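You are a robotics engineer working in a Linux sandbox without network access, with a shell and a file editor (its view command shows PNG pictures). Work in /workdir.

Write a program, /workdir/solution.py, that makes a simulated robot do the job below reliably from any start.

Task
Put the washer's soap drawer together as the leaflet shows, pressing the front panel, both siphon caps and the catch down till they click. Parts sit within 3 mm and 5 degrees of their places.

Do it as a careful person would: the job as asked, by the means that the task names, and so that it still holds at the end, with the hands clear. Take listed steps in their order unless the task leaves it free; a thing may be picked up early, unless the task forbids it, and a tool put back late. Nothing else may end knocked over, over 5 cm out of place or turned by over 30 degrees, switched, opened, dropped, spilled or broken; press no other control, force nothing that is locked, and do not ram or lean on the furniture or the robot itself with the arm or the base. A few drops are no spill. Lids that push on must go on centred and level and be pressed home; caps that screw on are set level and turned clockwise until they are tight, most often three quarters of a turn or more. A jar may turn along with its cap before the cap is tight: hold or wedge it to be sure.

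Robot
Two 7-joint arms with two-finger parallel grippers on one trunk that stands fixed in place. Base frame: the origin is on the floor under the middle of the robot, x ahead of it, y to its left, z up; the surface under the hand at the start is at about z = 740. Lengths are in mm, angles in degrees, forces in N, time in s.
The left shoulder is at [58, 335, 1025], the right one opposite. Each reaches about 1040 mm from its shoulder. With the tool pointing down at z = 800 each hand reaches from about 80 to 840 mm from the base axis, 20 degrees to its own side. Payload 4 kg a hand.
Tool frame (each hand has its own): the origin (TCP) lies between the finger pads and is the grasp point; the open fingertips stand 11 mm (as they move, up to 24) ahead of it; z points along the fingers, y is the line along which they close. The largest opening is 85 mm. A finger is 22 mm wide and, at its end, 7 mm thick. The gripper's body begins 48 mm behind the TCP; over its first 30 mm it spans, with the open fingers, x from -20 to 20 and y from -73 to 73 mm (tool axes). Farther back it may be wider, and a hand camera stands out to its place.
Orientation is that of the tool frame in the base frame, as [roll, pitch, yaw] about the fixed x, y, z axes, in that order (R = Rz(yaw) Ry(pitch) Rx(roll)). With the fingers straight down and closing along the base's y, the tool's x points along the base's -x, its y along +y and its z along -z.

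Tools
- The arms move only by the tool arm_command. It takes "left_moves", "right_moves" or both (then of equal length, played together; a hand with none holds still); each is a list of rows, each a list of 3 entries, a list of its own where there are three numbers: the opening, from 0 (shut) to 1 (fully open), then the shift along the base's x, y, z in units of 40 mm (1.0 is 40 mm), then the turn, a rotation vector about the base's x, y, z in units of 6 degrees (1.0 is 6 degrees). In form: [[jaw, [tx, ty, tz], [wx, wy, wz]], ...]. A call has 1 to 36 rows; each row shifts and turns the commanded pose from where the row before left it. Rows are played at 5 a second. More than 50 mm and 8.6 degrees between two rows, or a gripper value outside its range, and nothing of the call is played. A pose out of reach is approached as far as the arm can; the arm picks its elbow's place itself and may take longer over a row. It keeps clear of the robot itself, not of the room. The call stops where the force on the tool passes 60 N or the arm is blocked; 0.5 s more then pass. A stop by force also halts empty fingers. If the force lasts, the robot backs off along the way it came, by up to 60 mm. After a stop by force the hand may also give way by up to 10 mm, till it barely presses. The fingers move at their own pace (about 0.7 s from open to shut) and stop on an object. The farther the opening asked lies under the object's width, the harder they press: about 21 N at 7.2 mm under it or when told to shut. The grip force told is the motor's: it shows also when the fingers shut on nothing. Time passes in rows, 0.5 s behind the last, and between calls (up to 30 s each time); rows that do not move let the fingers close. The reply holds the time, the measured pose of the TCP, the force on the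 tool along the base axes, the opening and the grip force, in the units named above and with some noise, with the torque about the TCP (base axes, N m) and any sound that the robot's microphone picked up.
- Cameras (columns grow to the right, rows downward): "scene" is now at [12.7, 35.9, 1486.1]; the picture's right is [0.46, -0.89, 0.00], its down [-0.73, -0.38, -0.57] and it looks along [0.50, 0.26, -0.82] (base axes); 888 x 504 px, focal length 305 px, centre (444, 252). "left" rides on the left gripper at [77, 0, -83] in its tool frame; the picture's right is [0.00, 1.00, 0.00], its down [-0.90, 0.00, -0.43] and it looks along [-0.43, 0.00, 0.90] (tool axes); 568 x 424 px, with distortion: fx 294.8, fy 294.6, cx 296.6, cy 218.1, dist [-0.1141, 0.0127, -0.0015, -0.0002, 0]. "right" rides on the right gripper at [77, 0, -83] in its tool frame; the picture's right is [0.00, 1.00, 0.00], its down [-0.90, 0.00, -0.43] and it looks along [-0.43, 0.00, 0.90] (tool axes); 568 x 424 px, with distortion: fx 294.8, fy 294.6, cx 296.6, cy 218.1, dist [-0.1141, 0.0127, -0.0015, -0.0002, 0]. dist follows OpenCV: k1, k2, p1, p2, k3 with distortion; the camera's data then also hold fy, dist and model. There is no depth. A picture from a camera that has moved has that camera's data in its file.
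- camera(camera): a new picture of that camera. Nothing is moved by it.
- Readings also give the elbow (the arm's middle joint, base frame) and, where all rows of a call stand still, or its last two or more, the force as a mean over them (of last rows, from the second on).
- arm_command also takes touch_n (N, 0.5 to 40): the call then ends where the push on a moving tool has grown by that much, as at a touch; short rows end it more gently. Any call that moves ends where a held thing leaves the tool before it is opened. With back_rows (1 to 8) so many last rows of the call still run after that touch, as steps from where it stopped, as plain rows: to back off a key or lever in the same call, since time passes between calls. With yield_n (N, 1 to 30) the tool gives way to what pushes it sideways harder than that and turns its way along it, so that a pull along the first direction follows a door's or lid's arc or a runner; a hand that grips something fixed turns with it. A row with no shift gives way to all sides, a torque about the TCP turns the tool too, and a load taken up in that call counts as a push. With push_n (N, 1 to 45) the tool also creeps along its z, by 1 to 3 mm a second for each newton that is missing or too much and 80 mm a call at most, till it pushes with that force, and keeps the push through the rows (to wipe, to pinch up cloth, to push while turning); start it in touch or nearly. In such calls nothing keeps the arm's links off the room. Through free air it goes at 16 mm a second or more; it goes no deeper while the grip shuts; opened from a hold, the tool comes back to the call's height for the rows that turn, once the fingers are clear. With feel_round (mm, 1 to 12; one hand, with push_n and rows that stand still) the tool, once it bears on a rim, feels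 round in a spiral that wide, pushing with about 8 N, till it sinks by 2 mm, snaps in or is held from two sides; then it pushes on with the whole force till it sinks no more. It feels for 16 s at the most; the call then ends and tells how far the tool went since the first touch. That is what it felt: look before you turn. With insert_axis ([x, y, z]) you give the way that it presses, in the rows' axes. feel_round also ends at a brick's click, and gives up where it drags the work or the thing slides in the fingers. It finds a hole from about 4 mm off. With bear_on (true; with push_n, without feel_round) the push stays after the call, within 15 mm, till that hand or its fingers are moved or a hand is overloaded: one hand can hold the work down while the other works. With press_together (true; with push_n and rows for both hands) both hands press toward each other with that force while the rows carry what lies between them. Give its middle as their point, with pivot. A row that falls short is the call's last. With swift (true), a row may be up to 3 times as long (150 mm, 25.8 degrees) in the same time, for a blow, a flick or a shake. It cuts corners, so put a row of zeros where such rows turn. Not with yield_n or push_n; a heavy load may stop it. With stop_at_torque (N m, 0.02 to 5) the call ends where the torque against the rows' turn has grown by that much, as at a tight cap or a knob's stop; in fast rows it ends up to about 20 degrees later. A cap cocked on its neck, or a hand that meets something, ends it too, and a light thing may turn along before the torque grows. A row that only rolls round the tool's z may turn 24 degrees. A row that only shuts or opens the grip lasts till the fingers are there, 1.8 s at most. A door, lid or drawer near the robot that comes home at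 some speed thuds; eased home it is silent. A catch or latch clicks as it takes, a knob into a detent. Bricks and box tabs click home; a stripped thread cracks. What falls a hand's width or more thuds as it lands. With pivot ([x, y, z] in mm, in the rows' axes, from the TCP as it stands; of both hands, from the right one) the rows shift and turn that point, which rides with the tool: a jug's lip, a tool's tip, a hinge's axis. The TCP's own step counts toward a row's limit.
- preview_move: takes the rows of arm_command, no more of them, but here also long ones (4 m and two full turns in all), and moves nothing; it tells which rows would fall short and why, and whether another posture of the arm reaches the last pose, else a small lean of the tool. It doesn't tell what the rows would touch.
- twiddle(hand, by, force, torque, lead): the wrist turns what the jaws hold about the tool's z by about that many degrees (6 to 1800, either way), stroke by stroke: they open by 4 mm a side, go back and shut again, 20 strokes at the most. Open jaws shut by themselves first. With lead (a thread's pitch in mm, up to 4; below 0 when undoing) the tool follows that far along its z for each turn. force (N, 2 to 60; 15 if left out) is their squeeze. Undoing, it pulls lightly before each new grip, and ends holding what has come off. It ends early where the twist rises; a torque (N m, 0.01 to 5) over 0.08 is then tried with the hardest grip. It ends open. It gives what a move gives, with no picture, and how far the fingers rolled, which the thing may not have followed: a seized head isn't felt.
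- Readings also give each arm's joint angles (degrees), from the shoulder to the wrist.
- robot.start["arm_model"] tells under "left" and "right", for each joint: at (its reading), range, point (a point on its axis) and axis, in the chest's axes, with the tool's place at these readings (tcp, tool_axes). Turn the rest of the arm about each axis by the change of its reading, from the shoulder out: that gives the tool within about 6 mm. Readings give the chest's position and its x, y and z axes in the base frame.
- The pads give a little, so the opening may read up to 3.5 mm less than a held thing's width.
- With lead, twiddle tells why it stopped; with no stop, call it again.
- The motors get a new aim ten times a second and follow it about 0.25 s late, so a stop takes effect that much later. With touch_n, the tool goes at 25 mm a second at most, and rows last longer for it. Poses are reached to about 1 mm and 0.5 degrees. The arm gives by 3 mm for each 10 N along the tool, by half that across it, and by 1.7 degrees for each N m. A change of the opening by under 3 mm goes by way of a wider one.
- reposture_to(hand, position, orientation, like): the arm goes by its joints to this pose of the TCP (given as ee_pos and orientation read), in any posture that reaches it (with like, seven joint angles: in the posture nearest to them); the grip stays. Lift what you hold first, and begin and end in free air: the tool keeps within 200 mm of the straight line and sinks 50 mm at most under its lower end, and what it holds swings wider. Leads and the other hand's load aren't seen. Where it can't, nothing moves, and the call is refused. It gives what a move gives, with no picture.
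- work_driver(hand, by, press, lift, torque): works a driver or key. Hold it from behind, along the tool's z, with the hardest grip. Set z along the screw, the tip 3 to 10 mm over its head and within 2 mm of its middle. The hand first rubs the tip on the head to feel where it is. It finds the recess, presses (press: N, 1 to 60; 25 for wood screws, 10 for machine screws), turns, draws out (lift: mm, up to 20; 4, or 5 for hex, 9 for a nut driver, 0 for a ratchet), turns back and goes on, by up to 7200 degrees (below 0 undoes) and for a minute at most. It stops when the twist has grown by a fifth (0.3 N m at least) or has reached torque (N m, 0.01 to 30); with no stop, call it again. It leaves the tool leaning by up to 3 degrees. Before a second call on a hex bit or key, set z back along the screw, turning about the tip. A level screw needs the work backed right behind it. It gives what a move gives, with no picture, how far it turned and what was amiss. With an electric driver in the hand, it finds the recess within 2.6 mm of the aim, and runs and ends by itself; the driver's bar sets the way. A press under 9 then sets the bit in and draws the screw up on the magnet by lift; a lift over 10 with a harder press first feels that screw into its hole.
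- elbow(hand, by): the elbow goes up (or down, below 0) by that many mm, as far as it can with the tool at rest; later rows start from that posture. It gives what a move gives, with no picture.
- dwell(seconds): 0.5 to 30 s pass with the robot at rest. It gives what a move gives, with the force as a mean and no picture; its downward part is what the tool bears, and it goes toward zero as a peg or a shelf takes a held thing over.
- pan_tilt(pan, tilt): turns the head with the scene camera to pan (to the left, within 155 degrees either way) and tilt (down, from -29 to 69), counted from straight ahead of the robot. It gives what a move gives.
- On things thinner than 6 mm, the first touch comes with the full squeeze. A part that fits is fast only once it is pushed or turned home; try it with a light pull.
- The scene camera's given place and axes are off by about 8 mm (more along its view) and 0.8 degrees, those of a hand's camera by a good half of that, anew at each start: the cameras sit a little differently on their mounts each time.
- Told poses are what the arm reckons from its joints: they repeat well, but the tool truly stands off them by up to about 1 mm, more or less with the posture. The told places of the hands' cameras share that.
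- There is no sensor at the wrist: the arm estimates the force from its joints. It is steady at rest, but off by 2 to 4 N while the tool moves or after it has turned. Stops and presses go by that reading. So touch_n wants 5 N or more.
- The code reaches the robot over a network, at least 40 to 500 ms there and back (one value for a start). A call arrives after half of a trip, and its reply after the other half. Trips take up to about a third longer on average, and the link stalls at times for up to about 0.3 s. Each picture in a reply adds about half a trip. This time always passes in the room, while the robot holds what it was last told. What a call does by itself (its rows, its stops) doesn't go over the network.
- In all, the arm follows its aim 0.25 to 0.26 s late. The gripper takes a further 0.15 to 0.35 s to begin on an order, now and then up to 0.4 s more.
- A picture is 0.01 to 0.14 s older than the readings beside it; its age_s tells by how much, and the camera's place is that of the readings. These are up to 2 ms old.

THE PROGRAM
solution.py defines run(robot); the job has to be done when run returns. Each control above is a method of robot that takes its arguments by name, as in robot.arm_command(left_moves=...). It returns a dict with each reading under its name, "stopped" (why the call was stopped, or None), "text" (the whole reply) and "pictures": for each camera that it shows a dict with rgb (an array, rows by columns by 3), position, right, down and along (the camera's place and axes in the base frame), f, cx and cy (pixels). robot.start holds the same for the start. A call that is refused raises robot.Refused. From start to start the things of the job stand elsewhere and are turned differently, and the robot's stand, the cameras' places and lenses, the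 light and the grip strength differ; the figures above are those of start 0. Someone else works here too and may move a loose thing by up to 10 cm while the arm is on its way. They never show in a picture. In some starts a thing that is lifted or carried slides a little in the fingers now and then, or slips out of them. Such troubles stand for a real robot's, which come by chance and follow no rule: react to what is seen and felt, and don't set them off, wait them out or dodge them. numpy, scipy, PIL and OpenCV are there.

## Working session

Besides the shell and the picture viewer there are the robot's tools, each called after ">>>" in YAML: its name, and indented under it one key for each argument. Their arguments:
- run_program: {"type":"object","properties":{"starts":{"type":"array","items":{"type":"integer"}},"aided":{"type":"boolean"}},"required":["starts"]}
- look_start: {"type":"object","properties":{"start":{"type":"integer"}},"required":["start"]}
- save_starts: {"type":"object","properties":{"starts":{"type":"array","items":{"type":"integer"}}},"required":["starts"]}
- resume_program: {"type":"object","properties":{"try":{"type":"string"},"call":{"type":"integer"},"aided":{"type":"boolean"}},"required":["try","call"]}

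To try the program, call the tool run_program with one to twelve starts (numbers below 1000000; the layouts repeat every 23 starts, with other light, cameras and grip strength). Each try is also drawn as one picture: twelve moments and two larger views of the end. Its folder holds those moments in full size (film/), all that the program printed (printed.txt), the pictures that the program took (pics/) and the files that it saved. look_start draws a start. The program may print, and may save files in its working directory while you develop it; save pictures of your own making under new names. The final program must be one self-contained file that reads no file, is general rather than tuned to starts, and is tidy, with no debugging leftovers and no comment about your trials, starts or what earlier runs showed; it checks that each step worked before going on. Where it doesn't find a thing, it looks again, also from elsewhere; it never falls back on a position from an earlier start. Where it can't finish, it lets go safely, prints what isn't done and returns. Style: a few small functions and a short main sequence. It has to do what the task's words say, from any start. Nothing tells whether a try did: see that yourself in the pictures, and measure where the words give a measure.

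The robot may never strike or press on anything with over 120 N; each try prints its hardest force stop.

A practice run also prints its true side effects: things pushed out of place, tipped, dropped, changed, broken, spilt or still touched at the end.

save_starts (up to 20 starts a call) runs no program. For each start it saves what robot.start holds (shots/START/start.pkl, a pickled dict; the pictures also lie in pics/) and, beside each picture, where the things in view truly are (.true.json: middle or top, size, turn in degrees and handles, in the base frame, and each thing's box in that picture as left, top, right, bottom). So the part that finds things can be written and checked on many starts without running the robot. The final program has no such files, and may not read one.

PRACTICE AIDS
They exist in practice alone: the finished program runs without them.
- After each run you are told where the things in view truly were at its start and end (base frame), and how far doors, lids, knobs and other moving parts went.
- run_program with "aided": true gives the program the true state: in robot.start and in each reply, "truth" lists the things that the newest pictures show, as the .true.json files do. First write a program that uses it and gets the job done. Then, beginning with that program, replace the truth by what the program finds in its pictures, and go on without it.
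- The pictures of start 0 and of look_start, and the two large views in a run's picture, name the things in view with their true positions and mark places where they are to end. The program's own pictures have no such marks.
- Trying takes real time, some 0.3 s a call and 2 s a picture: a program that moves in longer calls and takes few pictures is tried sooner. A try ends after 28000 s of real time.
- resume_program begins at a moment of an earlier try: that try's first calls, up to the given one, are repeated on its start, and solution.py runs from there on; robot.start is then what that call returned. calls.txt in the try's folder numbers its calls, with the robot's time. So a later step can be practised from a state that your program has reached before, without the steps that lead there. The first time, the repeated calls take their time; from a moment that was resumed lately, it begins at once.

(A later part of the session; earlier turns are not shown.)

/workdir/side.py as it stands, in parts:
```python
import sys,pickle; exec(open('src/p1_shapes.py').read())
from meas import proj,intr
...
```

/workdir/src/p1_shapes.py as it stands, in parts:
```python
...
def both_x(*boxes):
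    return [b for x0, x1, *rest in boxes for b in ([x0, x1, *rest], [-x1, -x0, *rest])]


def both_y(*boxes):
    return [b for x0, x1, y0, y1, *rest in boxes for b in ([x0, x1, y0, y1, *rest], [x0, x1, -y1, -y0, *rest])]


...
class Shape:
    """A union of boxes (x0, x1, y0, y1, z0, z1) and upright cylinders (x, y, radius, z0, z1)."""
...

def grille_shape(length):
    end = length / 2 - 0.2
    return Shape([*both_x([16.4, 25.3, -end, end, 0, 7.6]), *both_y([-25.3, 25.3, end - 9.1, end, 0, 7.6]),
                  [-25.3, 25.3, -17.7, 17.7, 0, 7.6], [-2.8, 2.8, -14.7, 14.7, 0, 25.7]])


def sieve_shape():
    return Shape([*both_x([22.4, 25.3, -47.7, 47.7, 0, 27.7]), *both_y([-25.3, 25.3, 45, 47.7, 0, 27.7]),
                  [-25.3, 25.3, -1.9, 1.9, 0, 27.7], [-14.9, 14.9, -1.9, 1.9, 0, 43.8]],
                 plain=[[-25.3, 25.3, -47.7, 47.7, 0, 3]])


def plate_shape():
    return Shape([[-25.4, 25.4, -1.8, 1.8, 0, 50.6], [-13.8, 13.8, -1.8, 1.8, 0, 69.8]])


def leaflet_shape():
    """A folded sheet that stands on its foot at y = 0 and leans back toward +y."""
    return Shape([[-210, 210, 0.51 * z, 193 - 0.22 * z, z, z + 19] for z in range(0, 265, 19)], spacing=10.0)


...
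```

```bash
cd /workdir && python3 - <<'E'
s=open('src/p1_shapes.py').read()
a=s.index("def grille_shape"); b=s.index("def leaflet_shape")
s=s[:a]+'''def grille_shape(length):
    end = length / 2 - 0.3
    return Shape([*both_x([16.6, 25, -end, end, 0, 7.4]), *both_y([-25, 25, end - 9.1, end, 0, 7.4]),
                  [-25, 25, -17.7, 17.7, 0, 7.4], [-2.5, 2.5, -14.7, 14.7, 0, 25.9]])


def sieve_shape():
    return Shape([*both_x([22.6, 25.1, -47.4, 47.4, 0, 27.8]), *both_y([-25.1, 25.1, 44.9, 47.4, 0, 27.8]),
                  [-25.1, 25.1, -2, 2, 0, 27.8], [-14.7, 14.7, -2, 2, 0, 43.9]],
                 plain=[[-25.1, 25.1, -47.4, 47.4, 0, 3]])


def plate_shape():
    return Shape([[-24.8, 24.8, -1.8, 1.8, 0, 49.8], [-12.5, 12.5, -1.8, 1.8, 0, 69.8]])


'''+s[b:]
open('src/p1_shapes.py','w').write(s)
E
python3 vw.py 011 3 1 0,0,568,320 26
```

```text
(no output)
```

View /workdir/v/a.png

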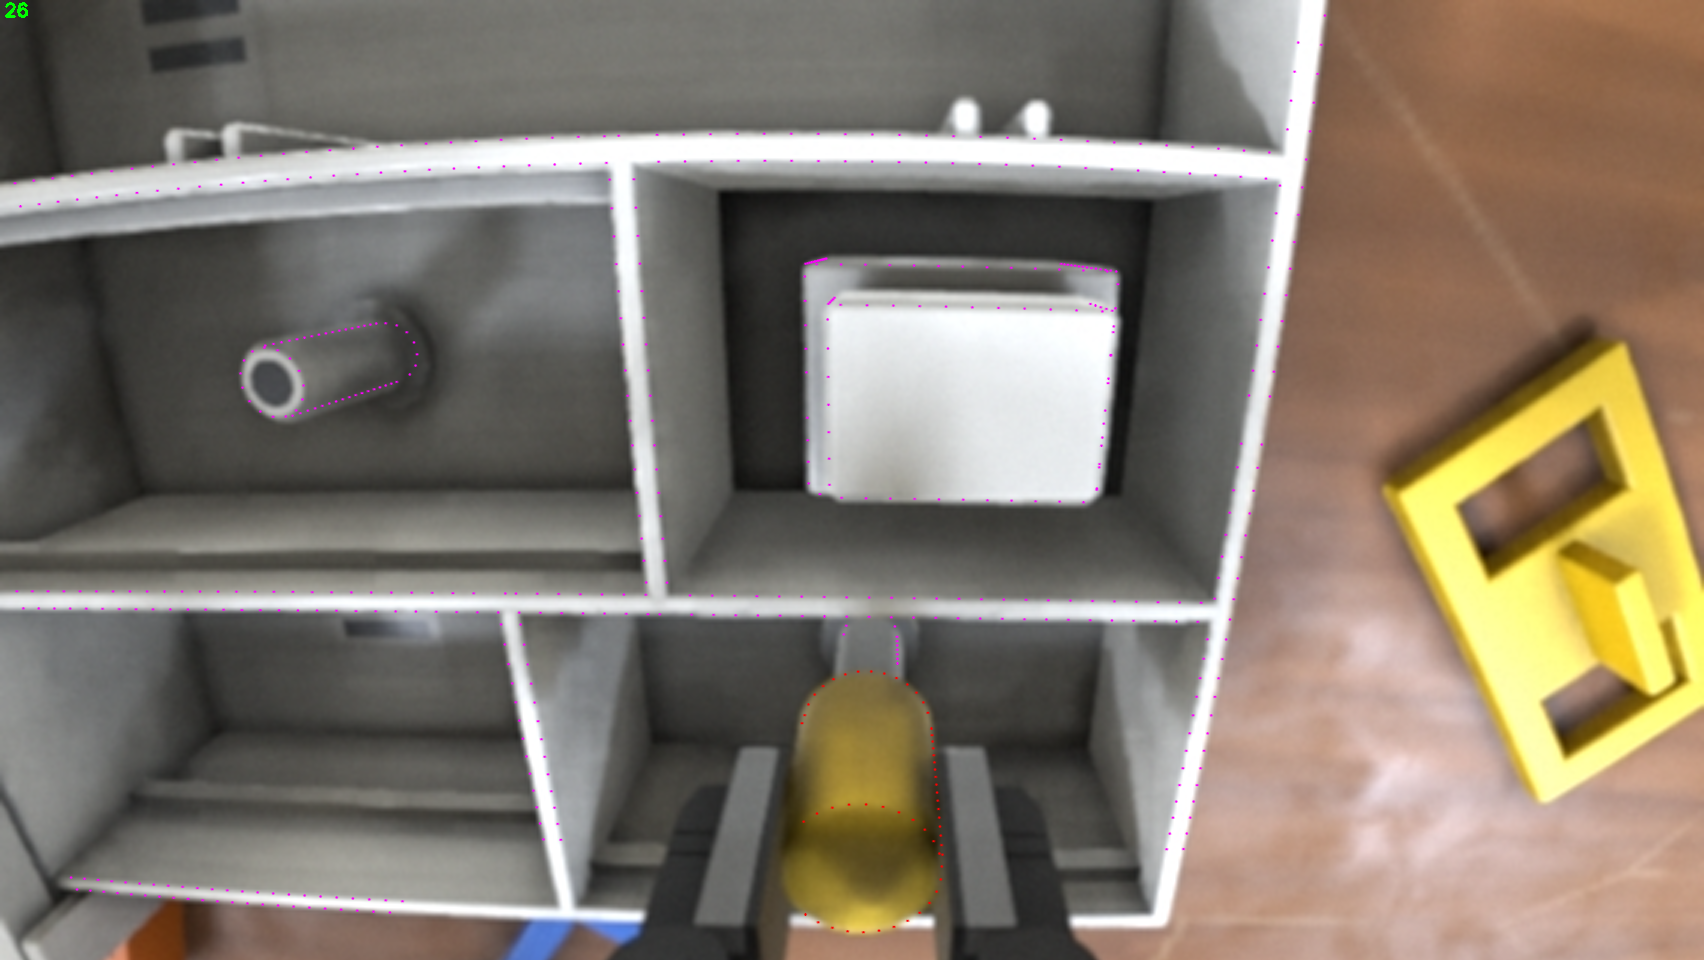

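```bash
cd /workdir; cat build.sh; wc -l src/*.py dev.py; cat src/p1_shapes.py src/p2_things.py
```

```text
#!/bin/bash
# usage: build.sh [extra dev files]
cat src/p*.py "$@" > solution.py
cat src/p*.py > core.py
  210 src/p1_shapes.py
   69 src/p2_things.py
  281 src/p3_see.py
   93 src/p4_arms.py
  105 src/p5_plan.py
  142 src/p6_steps.py
   57 dev.py
  957 total
"""Puts the washer's soap drawer together in the leaflet's order.

Every part is found by fitting a model of its edges to the pictures of the hand cameras. Before a part
goes in, it and the drawer body are measured in one and the same picture. Lengths are in mm.
"""
import itertools
from functools import cached_property

import cv2
import numpy as np
from scipy.optimize import differential_evolution, least_squares, minimize
from scipy.spatial.transform import Rotation

TABLE = 740.0
RIM = 56.0


# ---------------------------------------------------------------- poses (4 x 4 matrices)

def shift(x=0.0, y=0.0, z=0.0):
    pose = np.eye(4)
    pose[:3, 3] = x, y, z
    return pose


def turn(x=0.0, y=0.0, z=0.0):
    """A rotation by this rotation vector, in degrees."""
    pose = np.eye(4)
    pose[:3, :3] = cv2.Rodrigues(np.radians([x, y, z]))[0]
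    return pose


def twist(d):
    return shift(*d[3:]) @ turn(*d[:3])


def untwist(pose):
    return np.r_[Rotation.from_matrix(pose[:3, :3]).as_rotvec(degrees=True), pose[:3, 3]]


def inv(pose):
    return np.linalg.inv(pose)


def carry(pose, points):
    return np.asarray(points, float) @ pose[:3, :3].T + pose[:3, 3]


def yaw_of(pose):
    return np.degrees(np.arctan2(pose[1, 0] - pose[0, 1], pose[0, 0] + pose[1, 1]))


def lean_of(pose):
    return np.degrees(np.arccos(np.clip(pose[2, 2], -1, 1)))


def wrap(angle):
    return (angle + 180) % 360 - 180


# ---------------------------------------------------------------- shapes

def both_x(*boxes):
    return [b for x0, x1, *rest in boxes for b in ([x0, x1, *rest], [-x1, -x0, *rest])]


def both_y(*boxes):
    return [b for x0, x1, y0, y1, *rest in boxes for b in ([x0, x1, y0, y1, *rest], [x0, x1, -y1, -y0, *rest])]


def box_corners(boxes):
    return boxes[:, list(itertools.product((0, 1), (2, 3), (4, 5)))]


def box_distance(boxes, points):
    """The distance from each point to the nearest box, below 0 inside."""
    out = np.maximum(boxes[:, 0::2] - points[:, None], points[:, None] - boxes[:, 1::2])
    return (np.linalg.norm(np.maximum(out, 0), axis=2) + np.minimum(out.max(2), 0)).min(1)


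def box_hides(boxes, points, eye, beyond=False):
    """Whether a box lies on the ray from the eye to each point (or also beyond the point)."""
    ray = eye - points
    ray = np.where(abs(ray) < 1e-6, 1e-6, ray)[:, None]
    a = (boxes[:, 0::2] + 0.1 - points[:, None]) / ray
    b = (boxes[:, 1::2] - 0.1 - points[:, None]) / ray
    enter, leave = np.minimum(a, b).max(2), np.maximum(a, b).min(2)
    return ((leave > enter) & (enter < 1) & (beyond | (leave > 0))).any(1)


def box_edges(boxes, spacing):
    """Points along all edges of the boxes, and the axis that each edge runs along."""
    points, axes = [], []
    for box, axis in itertools.product(boxes, range(3)):
        spans = list(box.reshape(3, 2))
        low, high = spans[axis]
        count = max(1, round((high - low) / spacing))
        spans[axis] = low + (np.arange(count) + 0.5) * (high - low) / count
        points += itertools.product(*spans)
        axes += [axis] * (4 * count)
    return np.reshape(points, (-1, 3)), np.array(axes, int)


class Shape:
    """A union of boxes (x0, x1, y0, y1, z0, z1) and upright cylinders (x, y, radius, z0, z1)."""

    def __init__(self, boxes=(), cylinders=(), plain=(), spacing=2.0):
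        """Plain boxes take up room, but their edges are too faint to be measured."""
        boxes = np.array(boxes, float).reshape(-1, 6)
        self.cylinders = cylinders
        self.boxes = np.vstack([boxes, np.reshape(plain, (-1, 6))])
        self.solids = np.vstack([self.boxes] + [[x - r, x + r, y - r, y + r, z0, z1] for x, y, r, z0, z1 in cylinders])
        self.hulls = list(box_corners(self.boxes))
        for x, y, r, z0, z1 in cylinders:
            angles = np.linspace(0, 2 * np.pi, 16, endpoint=False)
            self.hulls.append(np.array([(x + r * np.cos(a), y + r * np.sin(a), z) for a in angles for z in (z0, z1)]))
        self.corners = np.vstack(self.hulls)
        self.middle = (self.corners.min(0) + self.corners.max(0)) / 2
        self.radius = np.linalg.norm(self.corners - self.middle, axis=1).max()
        self.creases = self.find_creases(boxes, spacing)
        self.skin = box_edges(self.solids, 2 * spacing)[0]

    def find_creases(self, boxes, spacing):
        """Points on the outer edges of the boxes, and the normals of the two faces that meet there."""
        if not len(boxes):
            return np.zeros((3, 0, 3))
        points, axes = box_edges(boxes, spacing)
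        along, u, v = (np.eye(3)[(axes + k) % 3] for k in range(3))
        quarters = np.array(list(itertools.product((-1, 1), repeat=2)))
        filled = np.transpose([box_distance(self.boxes, points + 0.2 * (a * u + b * v) + 0.01 * along) < 0
                               for a, b in quarters])
        keep = np.flatnonzero(filled.sum(1) == 1)
        cells = np.c_[np.where(along, points / spacing, points * 2), axes][keep].round()
        outward = -quarters[filled.argmax(1)]
        creases = np.array([points, u * outward[:, :1], v * outward[:, 1:]])
        return creases[:, keep[np.unique(cells, axis=0, return_index=True)[1]]]

    def edges(self, eye):
        """Points on the edges seen from the eye, the edges' directions, and the way into the shape where
        an edge hides what lies behind it (zero where both of its faces show)."""
        creases = [self.creases]
        for x, y, r, z0, z1 in self.cylinders:
            angles = np.linspace(-np.pi, np.pi, int(3 * r), endpoint=False)
            radial = np.c_[np.cos(angles), np.sin(angles), 0 * angles]
            creases += [np.array([(r - 0.2) * radial + [x, y, z], radial, 0 * radial + [0, 0, up]])
                        for z, up in ((z0, -1), (z1, 1))]
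            facing = np.arctan2(eye[1] - y, eye[0] - x)
            half = np.arccos(min(1.0, r / np.hypot(eye[0] - x, eye[1] - y)))
            for a in (facing - half, facing + half)[:2 if half > 0.5 else 0]:
                point, *faces = [np.array([np.cos(a + d), np.sin(a + d), 0]) for d in (0, -np.pi / 4, np.pi / 4)]
                creases += [np.array([r * point + [x, y, z], *faces])[:, None] for z in np.arange(z0 + 2, z1 - 1, 2)]
        points, first, second = np.concatenate(creases, 1)
        showing = sum(((eye - points) * face).sum(1) > 0 for face in (first, second))
        seen = (showing > 0) & ~box_hides(self.boxes, points, eye)
        return points[seen], np.cross(first, second)[seen], (-(first + second) * (showing == 1)[:, None])[seen]


def body_shape():
    """Origin under the middle; the front flange is at -y and the long compartment at -x."""
    walls = [[-91.8, 91.8, -99.9, -97.2, 0, RIM], [-83.9, 83.9, 97.2, 99.9, 0, RIM],
             [-28.9, 28.9, 21.1, 23.9, 0, RIM], [26.1, 83.9, 0.1, 2.9, 0, RIM],
             *both_x([81.2, 83.9, -99.9, 99.9, 0, RIM], [26.1, 28.9, -99.9, 99.9, 0, RIM])]
    boss = [[-11, 11, 46, 78, 0, 61.8], [-14.9, 14.9, 42.1, 81.9, 0, 45.8]]
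    ribs = [[x, x + 4, y + dy, y + dy + 3, 0, 54] for x in (-81, -33) for y in (-30, 68) for dy in (-5.5, 2.5)]
    ledges = [*both_x([22, 26, -97, 21, 44, 48]), [29, 33, 3, 97, 44, 48], [77, 81, 3, 97, 44, 48],
              [29, 33, -97, 0, 24, 28], [77, 81, -97, 0, 24, 28]]
    return Shape(walls + boss, [(0, -38, 5.3, 3, 38.3), (55, 50, 5.3, 3, 38.3)],
                 ribs + ledges + [[-83.9, 83.9, -99.9, 99.9, 0, 3]], spacing=3.0)


def panel_shape():
    """The printed face is at -y; the channels for the body's flange are at +y."""
    return Shape([[-99.8, 99.8, -12.8, 2.6, 0, 65.8], [-99.8, 99.8, -12.8, 7.6, RIM, 65.8],
                  *both_x([93.2, 99.8, -12.8, 12.8, 0, 65.8], [85.5, 99.8, 8.9, 12.8, 0, 65.8])], spacing=3.0)


def grille_shape(length):
    end = length / 2 - 0.3
    return Shape([*both_x([16.6, 25, -end, end, 0, 7.4]), *both_y([-25, 25, end - 9.1, end, 0, 7.4]),
                  [-25, 25, -17.7, 17.7, 0, 7.4], [-2.5, 2.5, -14.7, 14.7, 0, 25.9]])


def sieve_shape():
    return Shape([*both_x([22.6, 25.1, -47.4, 47.4, 0, 27.8]), *both_y([-25.1, 25.1, 44.9, 47.4, 0, 27.8]),
                  [-25.1, 25.1, -2, 2, 0, 27.8], [-14.7, 14.7, -2, 2, 0, 43.9]],
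                 plain=[[-25.1, 25.1, -47.4, 47.4, 0, 3]])


def plate_shape():
    return Shape([[-24.8, 24.8, -1.8, 1.8, 0, 49.8], [-12.5, 12.5, -1.8, 1.8, 0, 69.8]])


def leaflet_shape():
    """A folded sheet that stands on its foot at y = 0 and leans back toward +y."""
    return Shape([[-210, 210, 0.51 * z, 193 - 0.22 * z, z, z + 19] for z in range(0, 265, 19)], spacing=10.0)


def finger_reach(width):
    """How far the fingertips stand ahead of the TCP at this opening."""
    return np.sqrt(57.15 ** 2 - (width / 2 - 4.9) ** 2) - 32.9


def hand_boxes(width):
    """The fingers, their links, the palm, the camera and the wrist, in the tool frame."""
    y, tip = width / 2, finger_reach(width)
    fingers = both_y([-11, 11, y, y + 7.5, tip - 38, tip], [-8, 8, y + 7, y + 14, tip - 40, tip - 9],
                     [-19, 19, y, y + 30, tip - 52, tip - 38], [-20, 20, y / 2, y / 2 + 52, tip - 85, tip - 50])
    return np.array(fingers + [[-20, 20, -y / 4 - 63, y / 4 + 63, -80, -44], [-38, 38, -38, 38, -150, -80],
                               [-60, -38, -18, 18, -125, -85], [30, 70, -48, 48, -175, -145],
                               [-46, 46, -46, 46, -330, -150], [60, 98, -15, 15, -112, -76]], float)


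# ---------------------------------------------------------------- the things

class Thing:
    """A thing on the table; its pose is None until it has been found."""

    def __init__(self, name, colour, shape, grips=(), turns=(0, 180), foot=0.0):
        """A grip is (turns of the closing line from the thing's y, width, middle of the fingertips).
        The thing looks the same at each of its turns, and stands with its foot that high over the table."""
        self.name, self.colour, self.shape, self.grips, self.turns, self.foot = name, colour, shape, grips, turns, foot
        self.pose = None


class Part(Thing):
    """A thing that goes straight down, over a length of its stroke, into its seat in the body."""

    def __init__(self, name, colour, shape, seat, stroke, clicks=False, **more):
        super().__init__(name, colour, shape, **more)
        self.seat, self.stroke, self.clicks, self.seated = shift(*seat), stroke, clicks, False


def make_parts():
    """The parts in the order of the leaflet's steps."""
    along_y, along_x, all_round = (0, 180), (90, 270), range(0, 360, 30)
    cap = dict(shape=Shape(cylinders=[(0, 0, 10.4, 0, 36)]), stroke=33.5, clicks=True, turns=all_round,
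               grips=[(all_round, 20.6, (0, 0, 19))])
    grille = dict(stroke=8, grips=[(along_x, 6, (0, 0, 10.5)), (along_y, 30, (0, 0, 10.5))])
    plate = dict(shape=plate_shape(), stroke=53, foot=6, grips=[(along_x, 28, (0, 0, 56)), (along_y, 4, (0, 0, 56))])
    return [
        Part('front panel', 'white', panel_shape(), (0, -104.2, 0), 56, clicks=True, turns=(0,),
             grips=[((0,), 20.6, (12, -2.6, 49)), ((180,), 20.6, (-12, -2.6, 49))]),
        Part('yellow siphon cap', 'yellow', seat=(55, 50, 5), **cap),
        Part('blue siphon cap', 'blue', seat=(0, -38, 5), **cap),
        Part('yellow grille', 'yellow', grille_shape(93), (55, 50, 48), **grille),
        Part('blue grille', 'blue', grille_shape(117), (0, -38, 48), **grille),
        Part('powder comb', 'green', seat=(-55, 68, 3), **plate),
        Part('liquid gate', 'teal', seat=(-55, -30, 3), **plate),
        Part('tablet sieve', 'grey', sieve_shape(), (55, -48.5, 28), 28,
             grips=[(along_y, 4, (0, 0, 30.5)), (along_x, 30, (0, 0, 30.5))]),
        Part('release catch', 'orange', Shape([[-14.9, 14.9, -19.9, 19.9, 0, 21.8]]), (0, 62, 46), 16, clicks=True,
             grips=[(along_x, 30, (0, 0, 12.5)), (along_y, 40, (0, 0, 12.5))])]


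class Scene:
    def __init__(self, robot):
        self.robot = robot
        self.arms = [Arm(robot, side) for side in ('left', 'right')]
        self.parts = make_parts()
        self.body = Thing('drawer body', 'white', body_shape(), [((0, 180), 3, (0, 22.5, 34))], turns=(0,))
        self.holder = Thing('holder', 'wood', Shape([[-40, 40, -30, 30, 0, 26]]))
        self.leaflet = Thing('leaflet', 'white', leaflet_shape())

    def others(self, *left_out):
        things = [self.body, self.holder, self.leaflet] + self.parts
        return [thing for thing in things if thing.pose is not None and thing not in left_out]

    def clutter(self, *left_out):
        """Points on the edges of all things."""
        return np.vstack([np.zeros((0, 3))] + [carry(t.pose, t.shape.skin) for t in self.others(*left_out)])

    def seats(self, part, body=None):
        return [(self.body.pose if body is None else body) @ part.seat @ turn(z=yaw) for yaw in part.turns]

    def place_body(self, pose):
        self.body.pose = pose
        for part in self.parts:
            if part.seated:
                part.pose = pose @ part.seat
```

```bash
cd /workdir; cat src/p3_see.py
```

```text
# ---------------------------------------------------------------- pictures

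WOOD = (0.33, 0.37)
TINTS = {'wood': [WOOD, (0.25, 0.25), (0.35, 0.5), (0.2, 0.38)], 'white': [(0, 0)],
         'orange': [(0.62, 1.1), (0.52, 0.58), (0.47, 0.36), (0.45, 0.78)], 'yellow': [(0.14, 1.3), (0.1, 0.78)],
         'blue': [(-0.5, -0.62), (-0.15, -0.4)], 'teal': [(-0.9, -0.04), (-0.5, 0.03)], 'green': [(-0.65, 0.65), (-0.3, 0.53)]}


def tint_of(rgb):
    logs = np.log(rgb + 4)
    return logs[..., :2] - logs[..., 1:]


def sample(image, pixels):
    pixels = pixels.astype(np.float32)
    return cv2.remap(image, pixels[..., 0], pixels[..., 1], cv2.INTER_LINEAR, borderMode=cv2.BORDER_REPLICATE)


class View:
    """A picture of a hand camera, with the hand as it stood."""

    def __init__(self, arm, picture):
        self.arm, self.tool, self.width = arm, arm.pose, arm.width
        self.rgb = picture['rgb'].astype(np.float32)
        self.size = np.array(self.rgb.shape[1::-1])
        self.lens = np.array([[picture['f'], 0, picture['cx']], [0, picture['fy'], picture['cy']], [0, 0, 1]])
        self.distortion = np.array(picture['dist'], float)
        self.told = shift(*picture['position'])
        self.told[:3, :3] = Rotation.from_matrix(np.c_[picture['right'], picture['down'], picture['along']]).as_matrix()

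    @property
    def camera(self):
        return self.told @ self.arm.mount

    def project(self, points, pose=np.eye(4)):
        """The pixels of points given in the frame of the pose; points out of sight land outside the picture."""
        local = carry(inv(self.camera) @ pose, points)
        x, y = local[..., 0] / np.maximum(local[..., 2], 1.0), local[..., 1] / np.maximum(local[..., 2], 1.0)
        k1, k2, p1, p2 = self.distortion[:4]
        r2 = np.minimum(x * x + y * y, 2.5)
        scale = 1 + k1 * r2 + k2 * r2 * r2 + 2 * np.clip(p1 * y + p2 * x, -0.01, 0.01)
        return np.stack([x * scale + p2 * r2, y * scale + p1 * r2], -1) * self.lens.diagonal()[:2] + self.lens[:2, 2]

    def at_height(self, pixel, z):
        flat = cv2.undistortPoints(np.array([[pixel]], float), self.lens, self.distortion).ravel()
        eye, ray = self.camera[:3, 3], self.camera[:3, :3] @ [*flat, 1]
        return eye + ray * (z - eye[2]) / min(ray[2], -0.05)

    def frames(self, pixels):
        return (pixels > 4).all(-1) & (pixels < self.size - 5).all(-1)

    def shows(self, points, others=()):
        """Which points lie in the picture and are hidden neither by the hand nor by the other things."""
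        seen, eye = self.frames(self.project(points)), self.camera[:3, 3]
        for boxes, pose in [(hand_boxes(self.width)[:9], self.tool)] + [(t.shape.solids, t.pose) for t in others]:
            back = inv(pose)
            seen[seen] = ~box_hides(boxes + [-1.2, 1.2] * 3, carry(back, points[seen]), carry(back, eye))
        return seen

    def outline(self, hulls, pose):
        """The pixels that a shape covers."""
        mask = np.zeros(self.rgb.shape[:2], np.uint8)
        pixels = (np.clip(self.project(np.vstack(hulls), pose), -3000, 3000) * 8).round().astype(np.int32)
        for part in np.split(pixels, np.cumsum([len(hull) for hull in hulls])[:-1]):
            cv2.fillConvexPoly(mask, cv2.convexHull(part), 1, shift=3)
        return mask

    def covered(self, things):
        """The pixels that the fingers or these things cover."""
        mask = self.outline(box_corners(hand_boxes(self.width)[:8]), self.tool)
        for thing in things:
            mask |= self.outline(thing.shape.hulls, thing.pose)
        return cv2.dilate(mask, np.ones((5, 5))) > 0

    @cached_property
    def colours(self):
        """A mask for each colour, told by its tint and brightness beside those of the table's wood."""
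        smooth = cv2.GaussianBlur(self.rgb, (0, 0), 0.7)
        tint, light = tint_of(smooth) - np.float32(self.arm.cast), smooth.mean(2)
        nearest = np.argmin([np.min([(tint[..., 0] - a) ** 2 + (tint[..., 1] - b) ** 2 for a, b in tints], 0)
                             for tints in TINTS.values()], 0)
        masks = {colour: nearest == i for i, colour in enumerate(TINTS)}
        light /= np.median(light[masks['wood']]) if masks['wood'].any() else 100
        return masks | {'white': masks['white'] & (light > 0.8), 'grey': masks['white'] & (light < 1.3),
                        'orange': masks['orange'] & (light > 0.55)}


def colour_cast(views):
    """How far a camera's tints are off, from the wood that fills most of the table."""
    spots = np.array(list(itertools.product(range(420, 720, 8), range(-500, 500, 8), [TABLE])))
    tints = np.vstack([tint_of(sample(v.rgb, v.project(spots[v.shows(spots)])[None])[0]) for v in views])
    return np.median(tints[tints.sum(1) > np.percentile(tints.sum(1), 30)], 0) - WOOD


# ---------------------------------------------------------------- measuring by edges

STANDS_OUT = {'white': (0.3, 0.5, 0.9), 'yellow': (0.2, 0.8, -1), 'blue': (-0.8, -0.2, 1), 'orange': (1.2, -0.6, -0.6),
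              'green': (-0.9, 1.4, -0.5), 'teal': (-1, 0.5, 0.5)}


def probe(view, thing, pose, pivot, others, reach):
    """For each edge point in sight: how its pixel moves across the edge with each of the six ways to move
    about the pivot, how sharply the picture changes there, in half pixels from -reach to reach, and whether
    the point lies on an outline."""
    points, along, inward = thing.shape.edges(carry(inv(pose), view.camera[:3, 3]))
    pixels = view.project(points, pose)
    tangent, inward = (view.project(points + 0.5 * way, pose) - pixels for way in (along, inward))
    length = np.linalg.norm(tangent, axis=1)
    keep = view.shows(carry(pose, points), others) & (length > 0.15)
    if not keep.any():
        return np.zeros((0, 6)), np.zeros((0, 4 * reach + 1)), np.zeros(0, bool)
    points, pixels, tangent = carry(inv(pivot) @ pose, points[keep]), pixels[keep], tangent[keep] / length[keep, None]
    normal = tangent[:, ::-1] * [-1, 1]
    slopes = [((view.project(points, pivot @ twist(0.01 * e)) - pixels) * normal).sum(1) / 0.01 for e in np.eye(6)]
    across = pixels[:, None] + np.arange(-reach - 0.5, reach + 0.6, 0.5)[:, None] * normal[:, None]
    profile = sum(sample(view.rgb, across + k * tangent[:, None]) for k in (-1, 0, 1)) / 3
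    change, side = profile[:, 2:] - profile[:, :-2], np.sign((inward[keep] * normal).sum(1))[:, None]
    if thing.colour not in STANDS_OUT:
        return np.transpose(slopes), np.linalg.norm(change, axis=2) * np.where(side, 1.0, 0.5), side[:, 0] != 0
    change = change @ STANDS_OUT[thing.colour]
    return np.transpose(slopes), np.where(side, np.maximum(change * side, 0), 0.4 * abs(change)), side[:, 0] != 0


def best_try(slopes, worth, leeway):
    """Of many small moves within the leeway, the one that lays the most edge points on edges."""
    rng, best = np.random.default_rng(0), np.zeros(6)
    stride = 1 + len(slopes) // 700
    slopes, worth = slopes[::stride], worth[::stride]
    for spread, count in ((1, 4000), (0.3, 800), (0.1, 300)):
        tries = np.vstack([best, best + rng.uniform(-spread, spread, (count, 6)) * leeway])
        columns = np.clip(2 * slopes @ tries.T + worth.shape[1] / 2, 0, worth.shape[1] - 1).astype(int)
        best = tries[np.take_along_axis(worth, columns, 1).sum(0).argmax()]
    return best


def nearest_edges(sharpness, reach):
    """For each edge point the offset to the likeliest edge, and how far that edge is to be trusted."""
    before, here, after = sharpness[:, :-2], sharpness[:, 1:-1], sharpness[:, 2:]
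    steps = np.arange(-reach + 0.5, reach, 0.5)
    worth = ((here >= before) & (here > after)) * np.sqrt(here) * np.exp(-(steps / reach) ** 2 * 1.4)
    pick = np.arange(len(here)), worth.argmax(1)
    offset = steps[pick[1]] + 0.25 * (before - after)[pick] / np.minimum(before - 2 * here + after, -1e-6)[pick]
    trust = (worth[pick] > 0) * np.clip((here[pick] - 3) / 10, 0, 1)
    return np.where(trust > 0, offset, 0), trust


def fit(thing, pose, views, others, leeway, pivot=None):
    """The pose that lays the thing's edges on those in the views, and the share of its outlines that then match.
    The leeway (three turns, three shifts) is how far the given pose may be off about the pivot."""
    pivot = shift(*carry(pose, thing.shape.middle)) if pivot is None else pivot
    leeway, moved, match = np.array(leeway, float), np.zeros(6), 0.0
    for reach in (20, 3, 2, 2, 2):
        now = pivot @ twist(moved)
        probes = [probe(view, thing, now @ inv(pivot) @ pose, now, others, reach) for view in views]
        slopes, sharpness, outline = (np.concatenate(column) for column in zip(*probes))
        if outline.sum() < 12:
            return pose, 0.0
        if reach == 20:
            moved = best_try(slopes, sharpness / (sharpness + 15) * np.where(outline, 1, 0.5)[:, None], leeway)
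            continue
        offset, trust = nearest_edges(sharpness, reach)
        match = np.mean((trust * (abs(offset) < 0.8))[outline])
        weight = trust * np.where(outline, 2, 0.7) / (1 + (offset / (0.3 * reach)) ** 2) ** 2 * min(1, 300 / len(trust))
        step = np.linalg.solve(slopes.T @ (slopes * weight[:, None]) + np.diag(leeway ** -2.0),
                               slopes.T @ (weight * offset) - moved / leeway ** 2)
        moved = untwist(twist(moved) @ twist(step))
    return pivot @ twist(moved) @ inv(pivot) @ pose, match


def calibrate(arm, body, views, others):
    """Corrects the camera's place on the hand, so that the body stands still on the table in all views."""
    start = body.pose

    def misfit(p, sights):
        arm.mount, body.pose = twist(p[:6]), shift(*start[:2, 3] + p[6:8], TABLE) @ turn(z=yaw_of(start) + p[8])
        gaps = [(view.project(points, body.pose) - pixels).ravel() for view, points, pixels in sights]
        return np.concatenate([gap / np.sqrt(len(gap)) for gap in gaps] + [0.1 * p[:6] / [0.5, 0.5, 0.5, 4, 4, 6]])

    for leeway in ([0.7, 0.7, 2.5, 11, 11, 12], [0.5, 0.5, 1.5, 6, 6, 6], [0.3, 0.3, 0.7, 3, 3, 3]):
        sights = []
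        for view in views:
            pose, match = fit(body, body.pose, [view], others, leeway)
            points = body.shape.creases[0][::5]
            points = points[view.shows(carry(pose, points))]
            if match > 0.7 and len(points) > 100:
                sights.append((view, points, view.project(points, pose)))
        error = np.linalg.norm(misfit(least_squares(misfit, np.zeros(9), args=(sights,)).x, sights))
    return len(sights) >= 3 and error < 1.0


# ---------------------------------------------------------------- finding

def rim_pattern(shape, yaw, cell):
    """The tops of the body's walls from above, as bright lines."""
    pattern = np.zeros((141, 141), np.float32)
    for hull in shape.hulls:
        if hull[:, 2].max() == RIM:
            corners = (carry(turn(z=yaw), hull)[:, 1::-1] / cell + 70) * 8
            cv2.fillConvexPoly(pattern, cv2.convexHull(corners.round().astype(np.int32)), 1, shift=3)
    return cv2.GaussianBlur(pattern, (0, 0), 1.0) - cv2.GaussianBlur(pattern, (0, 0), 3.0)


def find_body(body, views, others=()):
    """Seeks the pattern of the body's walls in each view, redrawn as seen from straight above."""
    cell, guesses = 2.0, []
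    grid = np.stack(np.meshgrid(np.arange(250, 1020, cell), np.arange(-460, 500, cell), TABLE + RIM, indexing='ij'), -1)[:, :, 0]
    patterns = {yaw: rim_pattern(body.shape, yaw, cell) for yaw in range(0, 360, 3)}
    for view in views:
        light, pixels = np.log(view.rgb[..., 2] + 10), view.project(grid)
        plan = sample(light, pixels)
        clear = view.frames(pixels) * (1 - sample(np.float32(view.covered(others)), pixels))
        ridges = np.clip(plan - cv2.medianBlur(plan, 5), 0, 0.15) * clear * sample(np.float32(view.colours['white']), pixels)
        for yaw, pattern in patterns.items():
            _, score, _, (column, row) = cv2.minMaxLoc(cv2.matchTemplate(np.float32(ridges), pattern, cv2.TM_CCORR))
            guesses.append((score, view, shift(*grid[row + 70, column + 70] - [0, 0, RIM]) @ turn(z=yaw)))
    _, view, pose = max(guesses, key=lambda guess: guess[0])
    leeway = [0.5, 0.5, 3, 6, 6, 5]
    return max((fit(body, pose @ turn(z=yaw), [view], others, leeway) for yaw in (0, 180)), key=lambda f: f[1])


def find_leaflet(views, others):
    """The pose at which the sheet is white and the table in front of it and beside it is not."""
    sheet = [(x, 0.454 * s, 0.891 * s) for x in range(-200, 201, 20) for s in (8, 25, 60, 100, 150)]
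    around = [(x, y, 0) for x in range(-200, 201, 20) for y in (-8, -25)]
    around += [(x, 0.454 * s, 0.891 * s) for x in (-245, -220, 220, 245) for s in range(0, 120, 15)]
    points, signs = np.array(sheet + around), np.r_[np.ones(len(sheet)), -np.ones(len(around))]
    votes = [np.pad(np.float32(1.0 * v.colours['white'] - v.colours['wood'])[1:-1, 1:-1], 1) * ~v.covered(others) for v in views]

    def pose_of(p):
        return shift(p[0], p[1], TABLE) @ turn(z=p[2])

    def misfit(p):
        return -sum(sample(vote, view.project(points, pose_of(p))[None])[0] @ signs for view, vote in zip(views, votes))

    return pose_of(differential_evolution(misfit, [(600, 1050), (-400, 400), (-125, -55)], seed=0, polish=False).x)


def overlap(hulls, pose, sights):
    """How well the shape's outline and the patches of its colour agree, from 0 to 1."""
    both = either = 0
    for view, patch, hidden in sights:
        if view.frames(view.project(hulls[0].mean(0), pose)):
            outline = view.outline(hulls, pose)
            x, y, w, h = cv2.boundingRect(outline)
            pad = 4 + min(w, h) // 3
            near = np.s_[max(y - pad, 0):y + h + pad, max(x - pad, 0):x + w + pad]
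            outline = outline[near] > 0
            both += (outline & patch[near]).sum()
            either += (outline | patch[near]).sum() - 0.85 * (outline & hidden[near]).sum()
    return both / max(either, 1)


def find_part(part, views, others):
    """The pose that best explains a patch of the part's colour, and the overlap there."""
    sights, guesses = [], []
    for view in views:
        hidden = view.covered([t for t in others if t.colour in (part.colour, 'white')])
        patch = view.colours[part.colour] & ~hidden
        sights.append((view, patch, ~patch & (hidden | view.colours['teal'] | view.colours['green'])))
    rest = shift(z=TABLE + part.foot)
    hulls = [np.maximum(hull, [-np.inf, -np.inf, 20 if part.foot else 0]) for hull in part.shape.hulls]
    for view, patch, _ in sights:
        _, _, sizes, middles = cv2.connectedComponentsWithStats(np.uint8(patch))
        for area, middle in zip(sizes[1:, 4], middles[1:]):
            if area > 30:
                x, y, _ = view.at_height(middle, rest[2, 3] + hulls[0][:, 2].mean())
                if 0.3 < area / max(1, view.outline(hulls, shift(x, y) @ rest).sum()) < 4:
                    guesses += [(x, y, yaw) for yaw in range(0, 360 // len(part.turns), 15)]

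    def misfit(p):
        return -overlap(hulls, shift(p[0], p[1]) @ turn(z=p[2]) @ rest, sights)

    results = [minimize(misfit, guess, method='Nelder-Mead', options=dict(
        initial_simplex=guess + np.vstack([np.zeros(3), np.eye(3) * 7]), xatol=0.3, fatol=0.01))
        for guess in sorted(guesses, key=misfit)[:3]]
    if not results:
        return None, 0.0
    best = min(results, key=lambda result: result.fun)
    return shift(*best.x[:2]) @ turn(z=best.x[2]) @ rest, -best.fun
```

```bash
cd /workdir; cat src/p4_arms.py src/p5_plan.py
```

```text
# ---------------------------------------------------------------- the arms

DOWN = np.diag([-1.0, 1.0, -1.0, 1.0])
ELBOW_UP = [-15, 18, -38, 81, 11, 85, 148]


class Trouble(Exception):
    """A step did not work out."""


def tool_pose(point, yaw, tilt=0.0):
    """Fingers down; at yaw 0 the camera is on the robot's side, and a tilt above 0 lifts it."""
    return shift(*point) @ turn(z=yaw) @ turn(y=tilt) @ DOWN


def between(start, goal, count, spin=0.0):
    """Even steps from one pose to another, which turn by the spin about the vertical on the way."""
    rest = untwist(inv(start) @ turn(z=-spin) @ goal)[:3]
    poses = [turn(z=spin * t) @ start @ turn(*rest * t) for t in np.arange(1, count + 1) / count]
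    for pose, point in zip(poses, np.linspace(start[:3, 3], goal[:3, 3], count + 1)[1:]):
        pose[:3, 3] = point
    return poses


class Arm:
    def __init__(self, robot, side):
        self.robot, self.side, self.sign = robot, side, 1 if side == 'left' else -1
        self.shoulder = np.add(robot.start['chest position'], robot.start['arm_model'][side]['point'][1])
        self.mount, self.cast = np.eye(4), np.zeros(2)
        self.load, self.hold = None, None
        self.note(robot.start)
        self.opening = min(self.width, 85.0)

    def note(self, reply):
        self.pose = shift(*reply[f'{self.side}_ee_pos'])
        self.pose[:3, :3] = Rotation.from_euler('xyz', reply[f'{self.side}_orientation'], degrees=True).as_matrix()
        self.width = max(0.0, reply[f'{self.side}_gripper_width'])
        self.force = np.array(reply[f'{self.side}_contact_force'], float)
        if self.load:
            self.load.pose = self.pose @ self.hold
        return reply

    def look(self):
        return View(self, self.robot.camera(camera=self.side)['pictures'][self.side])

    def wrist(self, tool):
        """With the elbow up: how far the arm is stretched, the wrist's bend, and its roll from mid-range."""
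        along, stretch = tool[:3, 2], carry(tool, [0, 0, -309]) - self.shoulder
        length = np.linalg.norm(stretch)
        ahead = stretch / length
        up = np.cross(ahead, np.cross([0, 0.3 * self.sign, 1], ahead))
        cosine = np.clip((length ** 2 + 314 ** 2 - 421 ** 2) / (2 * 314 * length), -1, 1)
        forearm = ahead * cosine - up / np.linalg.norm(up) * np.sqrt(1 - cosine ** 2)
        x, y, z = forearm @ tool[:3, :3]
        return length, np.degrees(np.arccos(z)), wrap(np.degrees(np.arctan2(y, x)))

    def reaches(self, tool, slack=0.0):
        length, bend, roll = self.wrist(tool)
        return 320 - slack < length < 720 + slack and 20 - slack < bend < 105 + slack and abs(roll) < 156 + slack

    def drawn_in(self, tool, by):
        toward = (self.shoulder - carry(tool, [0, 0, -309]))[:2]
        return shift(*toward / np.linalg.norm(toward) * by) @ tool

    def bulk(self):
        """The boxes of the hand and of its load, each with its pose in the tool frame."""
        load = [(self.load.shape.solids, self.hold)] if self.load else []
        return [(hand_boxes(max(self.opening, self.width)), np.eye(4))] + load

    def follow(self, poses, **options):
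        """Plays the poses as rows, from where the tool stands."""
        rows = []
        for last, pose in zip([self.pose] + poses, poses):
            rows.append([self.opening / 85, ((pose - last)[:3, 3] / 40).tolist(), (untwist(pose @ inv(last))[:3] / 6).tolist()])
        for first in range(0, len(rows), 36):
            reply = self.note(self.robot.arm_command(**{f'{self.side}_moves': rows[first:first + 36]}, **options))
            if reply['stopped']:
                break
        return reply

    def steps(self, start, goal, stride=40.0, spin=0.0):
        apart = untwist(inv(start) @ turn(z=-spin) @ goal)[:3]
        count = max(np.linalg.norm((goal - start)[:3, 3]) / stride, (np.linalg.norm(apart) + abs(spin)) / 8, 1)
        return between(start, goal, int(np.ceil(count)), spin)

    def move(self, goal, stride=40.0, **options):
        return self.follow(self.steps(self.pose, goal, stride) + [goal], **options)

    def grip(self, opening):
        self.opening = float(np.clip(opening, 0, 85))
        return self.follow([self.pose] * 2)


# ---------------------------------------------------------------- planning

OVERHEAD = TABLE + 90
GAP = 14.0


def lowest(bulk, tool):
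    return min(carry(tool @ pose, box_corners(boxes))[..., 2].min() for boxes, pose in bulk)


def clearance(bulk, tool, points):
    """The least distance, up to 30, from the boxes that ride with the tool to the points."""
    gaps = [30.0]
    for boxes, pose in bulk:
        local = carry(inv(tool @ pose), points)
        near = (local > boxes[:, 0::2].min(0) - 30).all(1) & (local < boxes[:, 1::2].max(0) + 30).all(1)
        gaps.append(box_distance(boxes, local[near]).min(initial=30))
    return min(gaps)


def overhead(bulk, tool):
    """The pose raised until the hand and its load pass over all parts."""
    return shift(z=max(0.0, OVERHEAD - lowest(bulk, tool))) @ tool


def route(scene, arm, goal):
    """Poses that lead up, over the parts and round the leaflet, and down to the goal; None if there are none."""
    bulk, points = arm.bulk(), scene.clutter(arm.load, *scene.parts, scene.body, scene.holder)
    start, end = overhead(bulk, arm.pose), overhead(bulk, goal)
    short = wrap(yaw_of(goal @ DOWN) - yaw_of(arm.pose @ DOWN))
    for by, spin in itertools.product((0, 40, 100, 180, 260), (short, short - np.copysign(360, short))):
        first, last = (arm.drawn_in(tool, np.clip(arm.wrist(tool)[0] - 450, 0, by)) for tool in (start, end))
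        middle = [overhead(bulk, tool) for tool in arm.steps(first, last, 35, spin)]
        if all(arm.reaches(tool, 10) for tool in middle) and all(clearance(bulk, tool, points) > 8 for tool in middle):
            corners = [(arm.pose, start), (start, first), (last, end), (end, goal)]
            legs = [arm.steps(a, b) if not np.allclose(a, b) else [] for a, b in corners]
            return legs[0] + legs[1] + middle + legs[2] + legs[3] + [goal] * 2
    return None


def travel(scene, arm, goal):
    poses = route(scene, arm, goal)
    if poses is None:
        raise Trouble(f'the {arm.side} hand finds no way')
    stopped = arm.follow(poses)['stopped']
    if stopped:
        raise Trouble(stopped)


def grasps(thing):
    """Each way to hold the thing: its cost, the width, and the thing's pose in the tool frame."""
    for rank, (yaws, width, point) in enumerate(thing.grips):
        for yaw, tilt in itertools.product(yaws, (0, 8, -8, 16, -16, 24, -24, 32, 40, 48, 56, 64)):
            rise = 6 * np.cos(np.radians(tilt)) + 11 * abs(np.sin(np.radians(tilt)))
            tool = tool_pose(np.add(point, [0, 0, rise]), yaw, tilt) @ shift(z=6 - finger_reach(width))
            yield abs(tilt) + 6 * rank * (width != thing.grips[0][1]), width, inv(tool)


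def strain(arm, tool, width):
    """How awkward it is to work at this pose and to come down to it; infinite where the arm can't."""
    if not arm.reaches(tool) or not arm.reaches(overhead([(hand_boxes(width), np.eye(4))], shift(z=50) @ tool), 8):
        return np.inf
    length, _, roll = arm.wrist(tool)
    return max(0, length - 600) / 30 + max(0, abs(roll) - 110) / 15 + max(0, -arm.sign * tool[1, 3]) / 50


def fingers_fit(tool, width, points):
    """Whether the opened hand has room at this pose and on its way down to it."""
    bulk = [(hand_boxes(width + GAP), np.eye(4))]
    return lowest(bulk, tool) > TABLE + 1 and all(
        clearance(bulk, shift(z=z) @ tool, points) > 1.5 for z in (0, 20, 45))


def choose(scene, thing, goals, start=None, arms=None):
    """The easiest (arm, width, hold, goal) that takes the thing from the start to one of the goals, or None."""
    start, options = thing.pose if start is None else start, []
    for arm, (cost, width, hold) in itertools.product(arms or scene.arms, grasps(thing)):
        cost += strain(arm, start @ inv(hold), width)
        if cost < np.inf:
            options += [(cost + strain(arm, goal @ inv(hold), width), arm, width, hold, goal) for goal in goals]
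    points, fits = scene.clutter(thing), {}
    for cost, arm, width, hold, goal in sorted(options, key=lambda option: option[0]):
        if cost == np.inf:
            break
        for pose in (start, goal):
            tool = pose @ inv(hold)
            key = (width, *tool.round(2).ravel())
            if key not in fits:
                fits[key] = fingers_fit(tool, width, np.vstack([points, carry(pose, thing.shape.skin)]))
            if not fits[key]:
                break
        else:
            return arm, width, hold, goal
    return None


def lookouts(scene, arm, target, distance):
    """Poses from which the hand's camera faces the target, as (roll of the wrist, tilt, pose)."""
    points, bulk = scene.clutter(arm.load), arm.bulk()
    for yaw, tilt in itertools.product(range(0, 360, 20), (15, 0, -15, 30, 45, -30)):
        tool = tool_pose(target, yaw, tilt) @ shift(0.3 * distance - 77, 0, 83 - 0.95 * distance)
        if arm.reaches(tool) and lowest(bulk, tool) > OVERHEAD and clearance(bulk, tool, points) > 25:
            yield arm.wrist(tool)[2], tilt, tool
```

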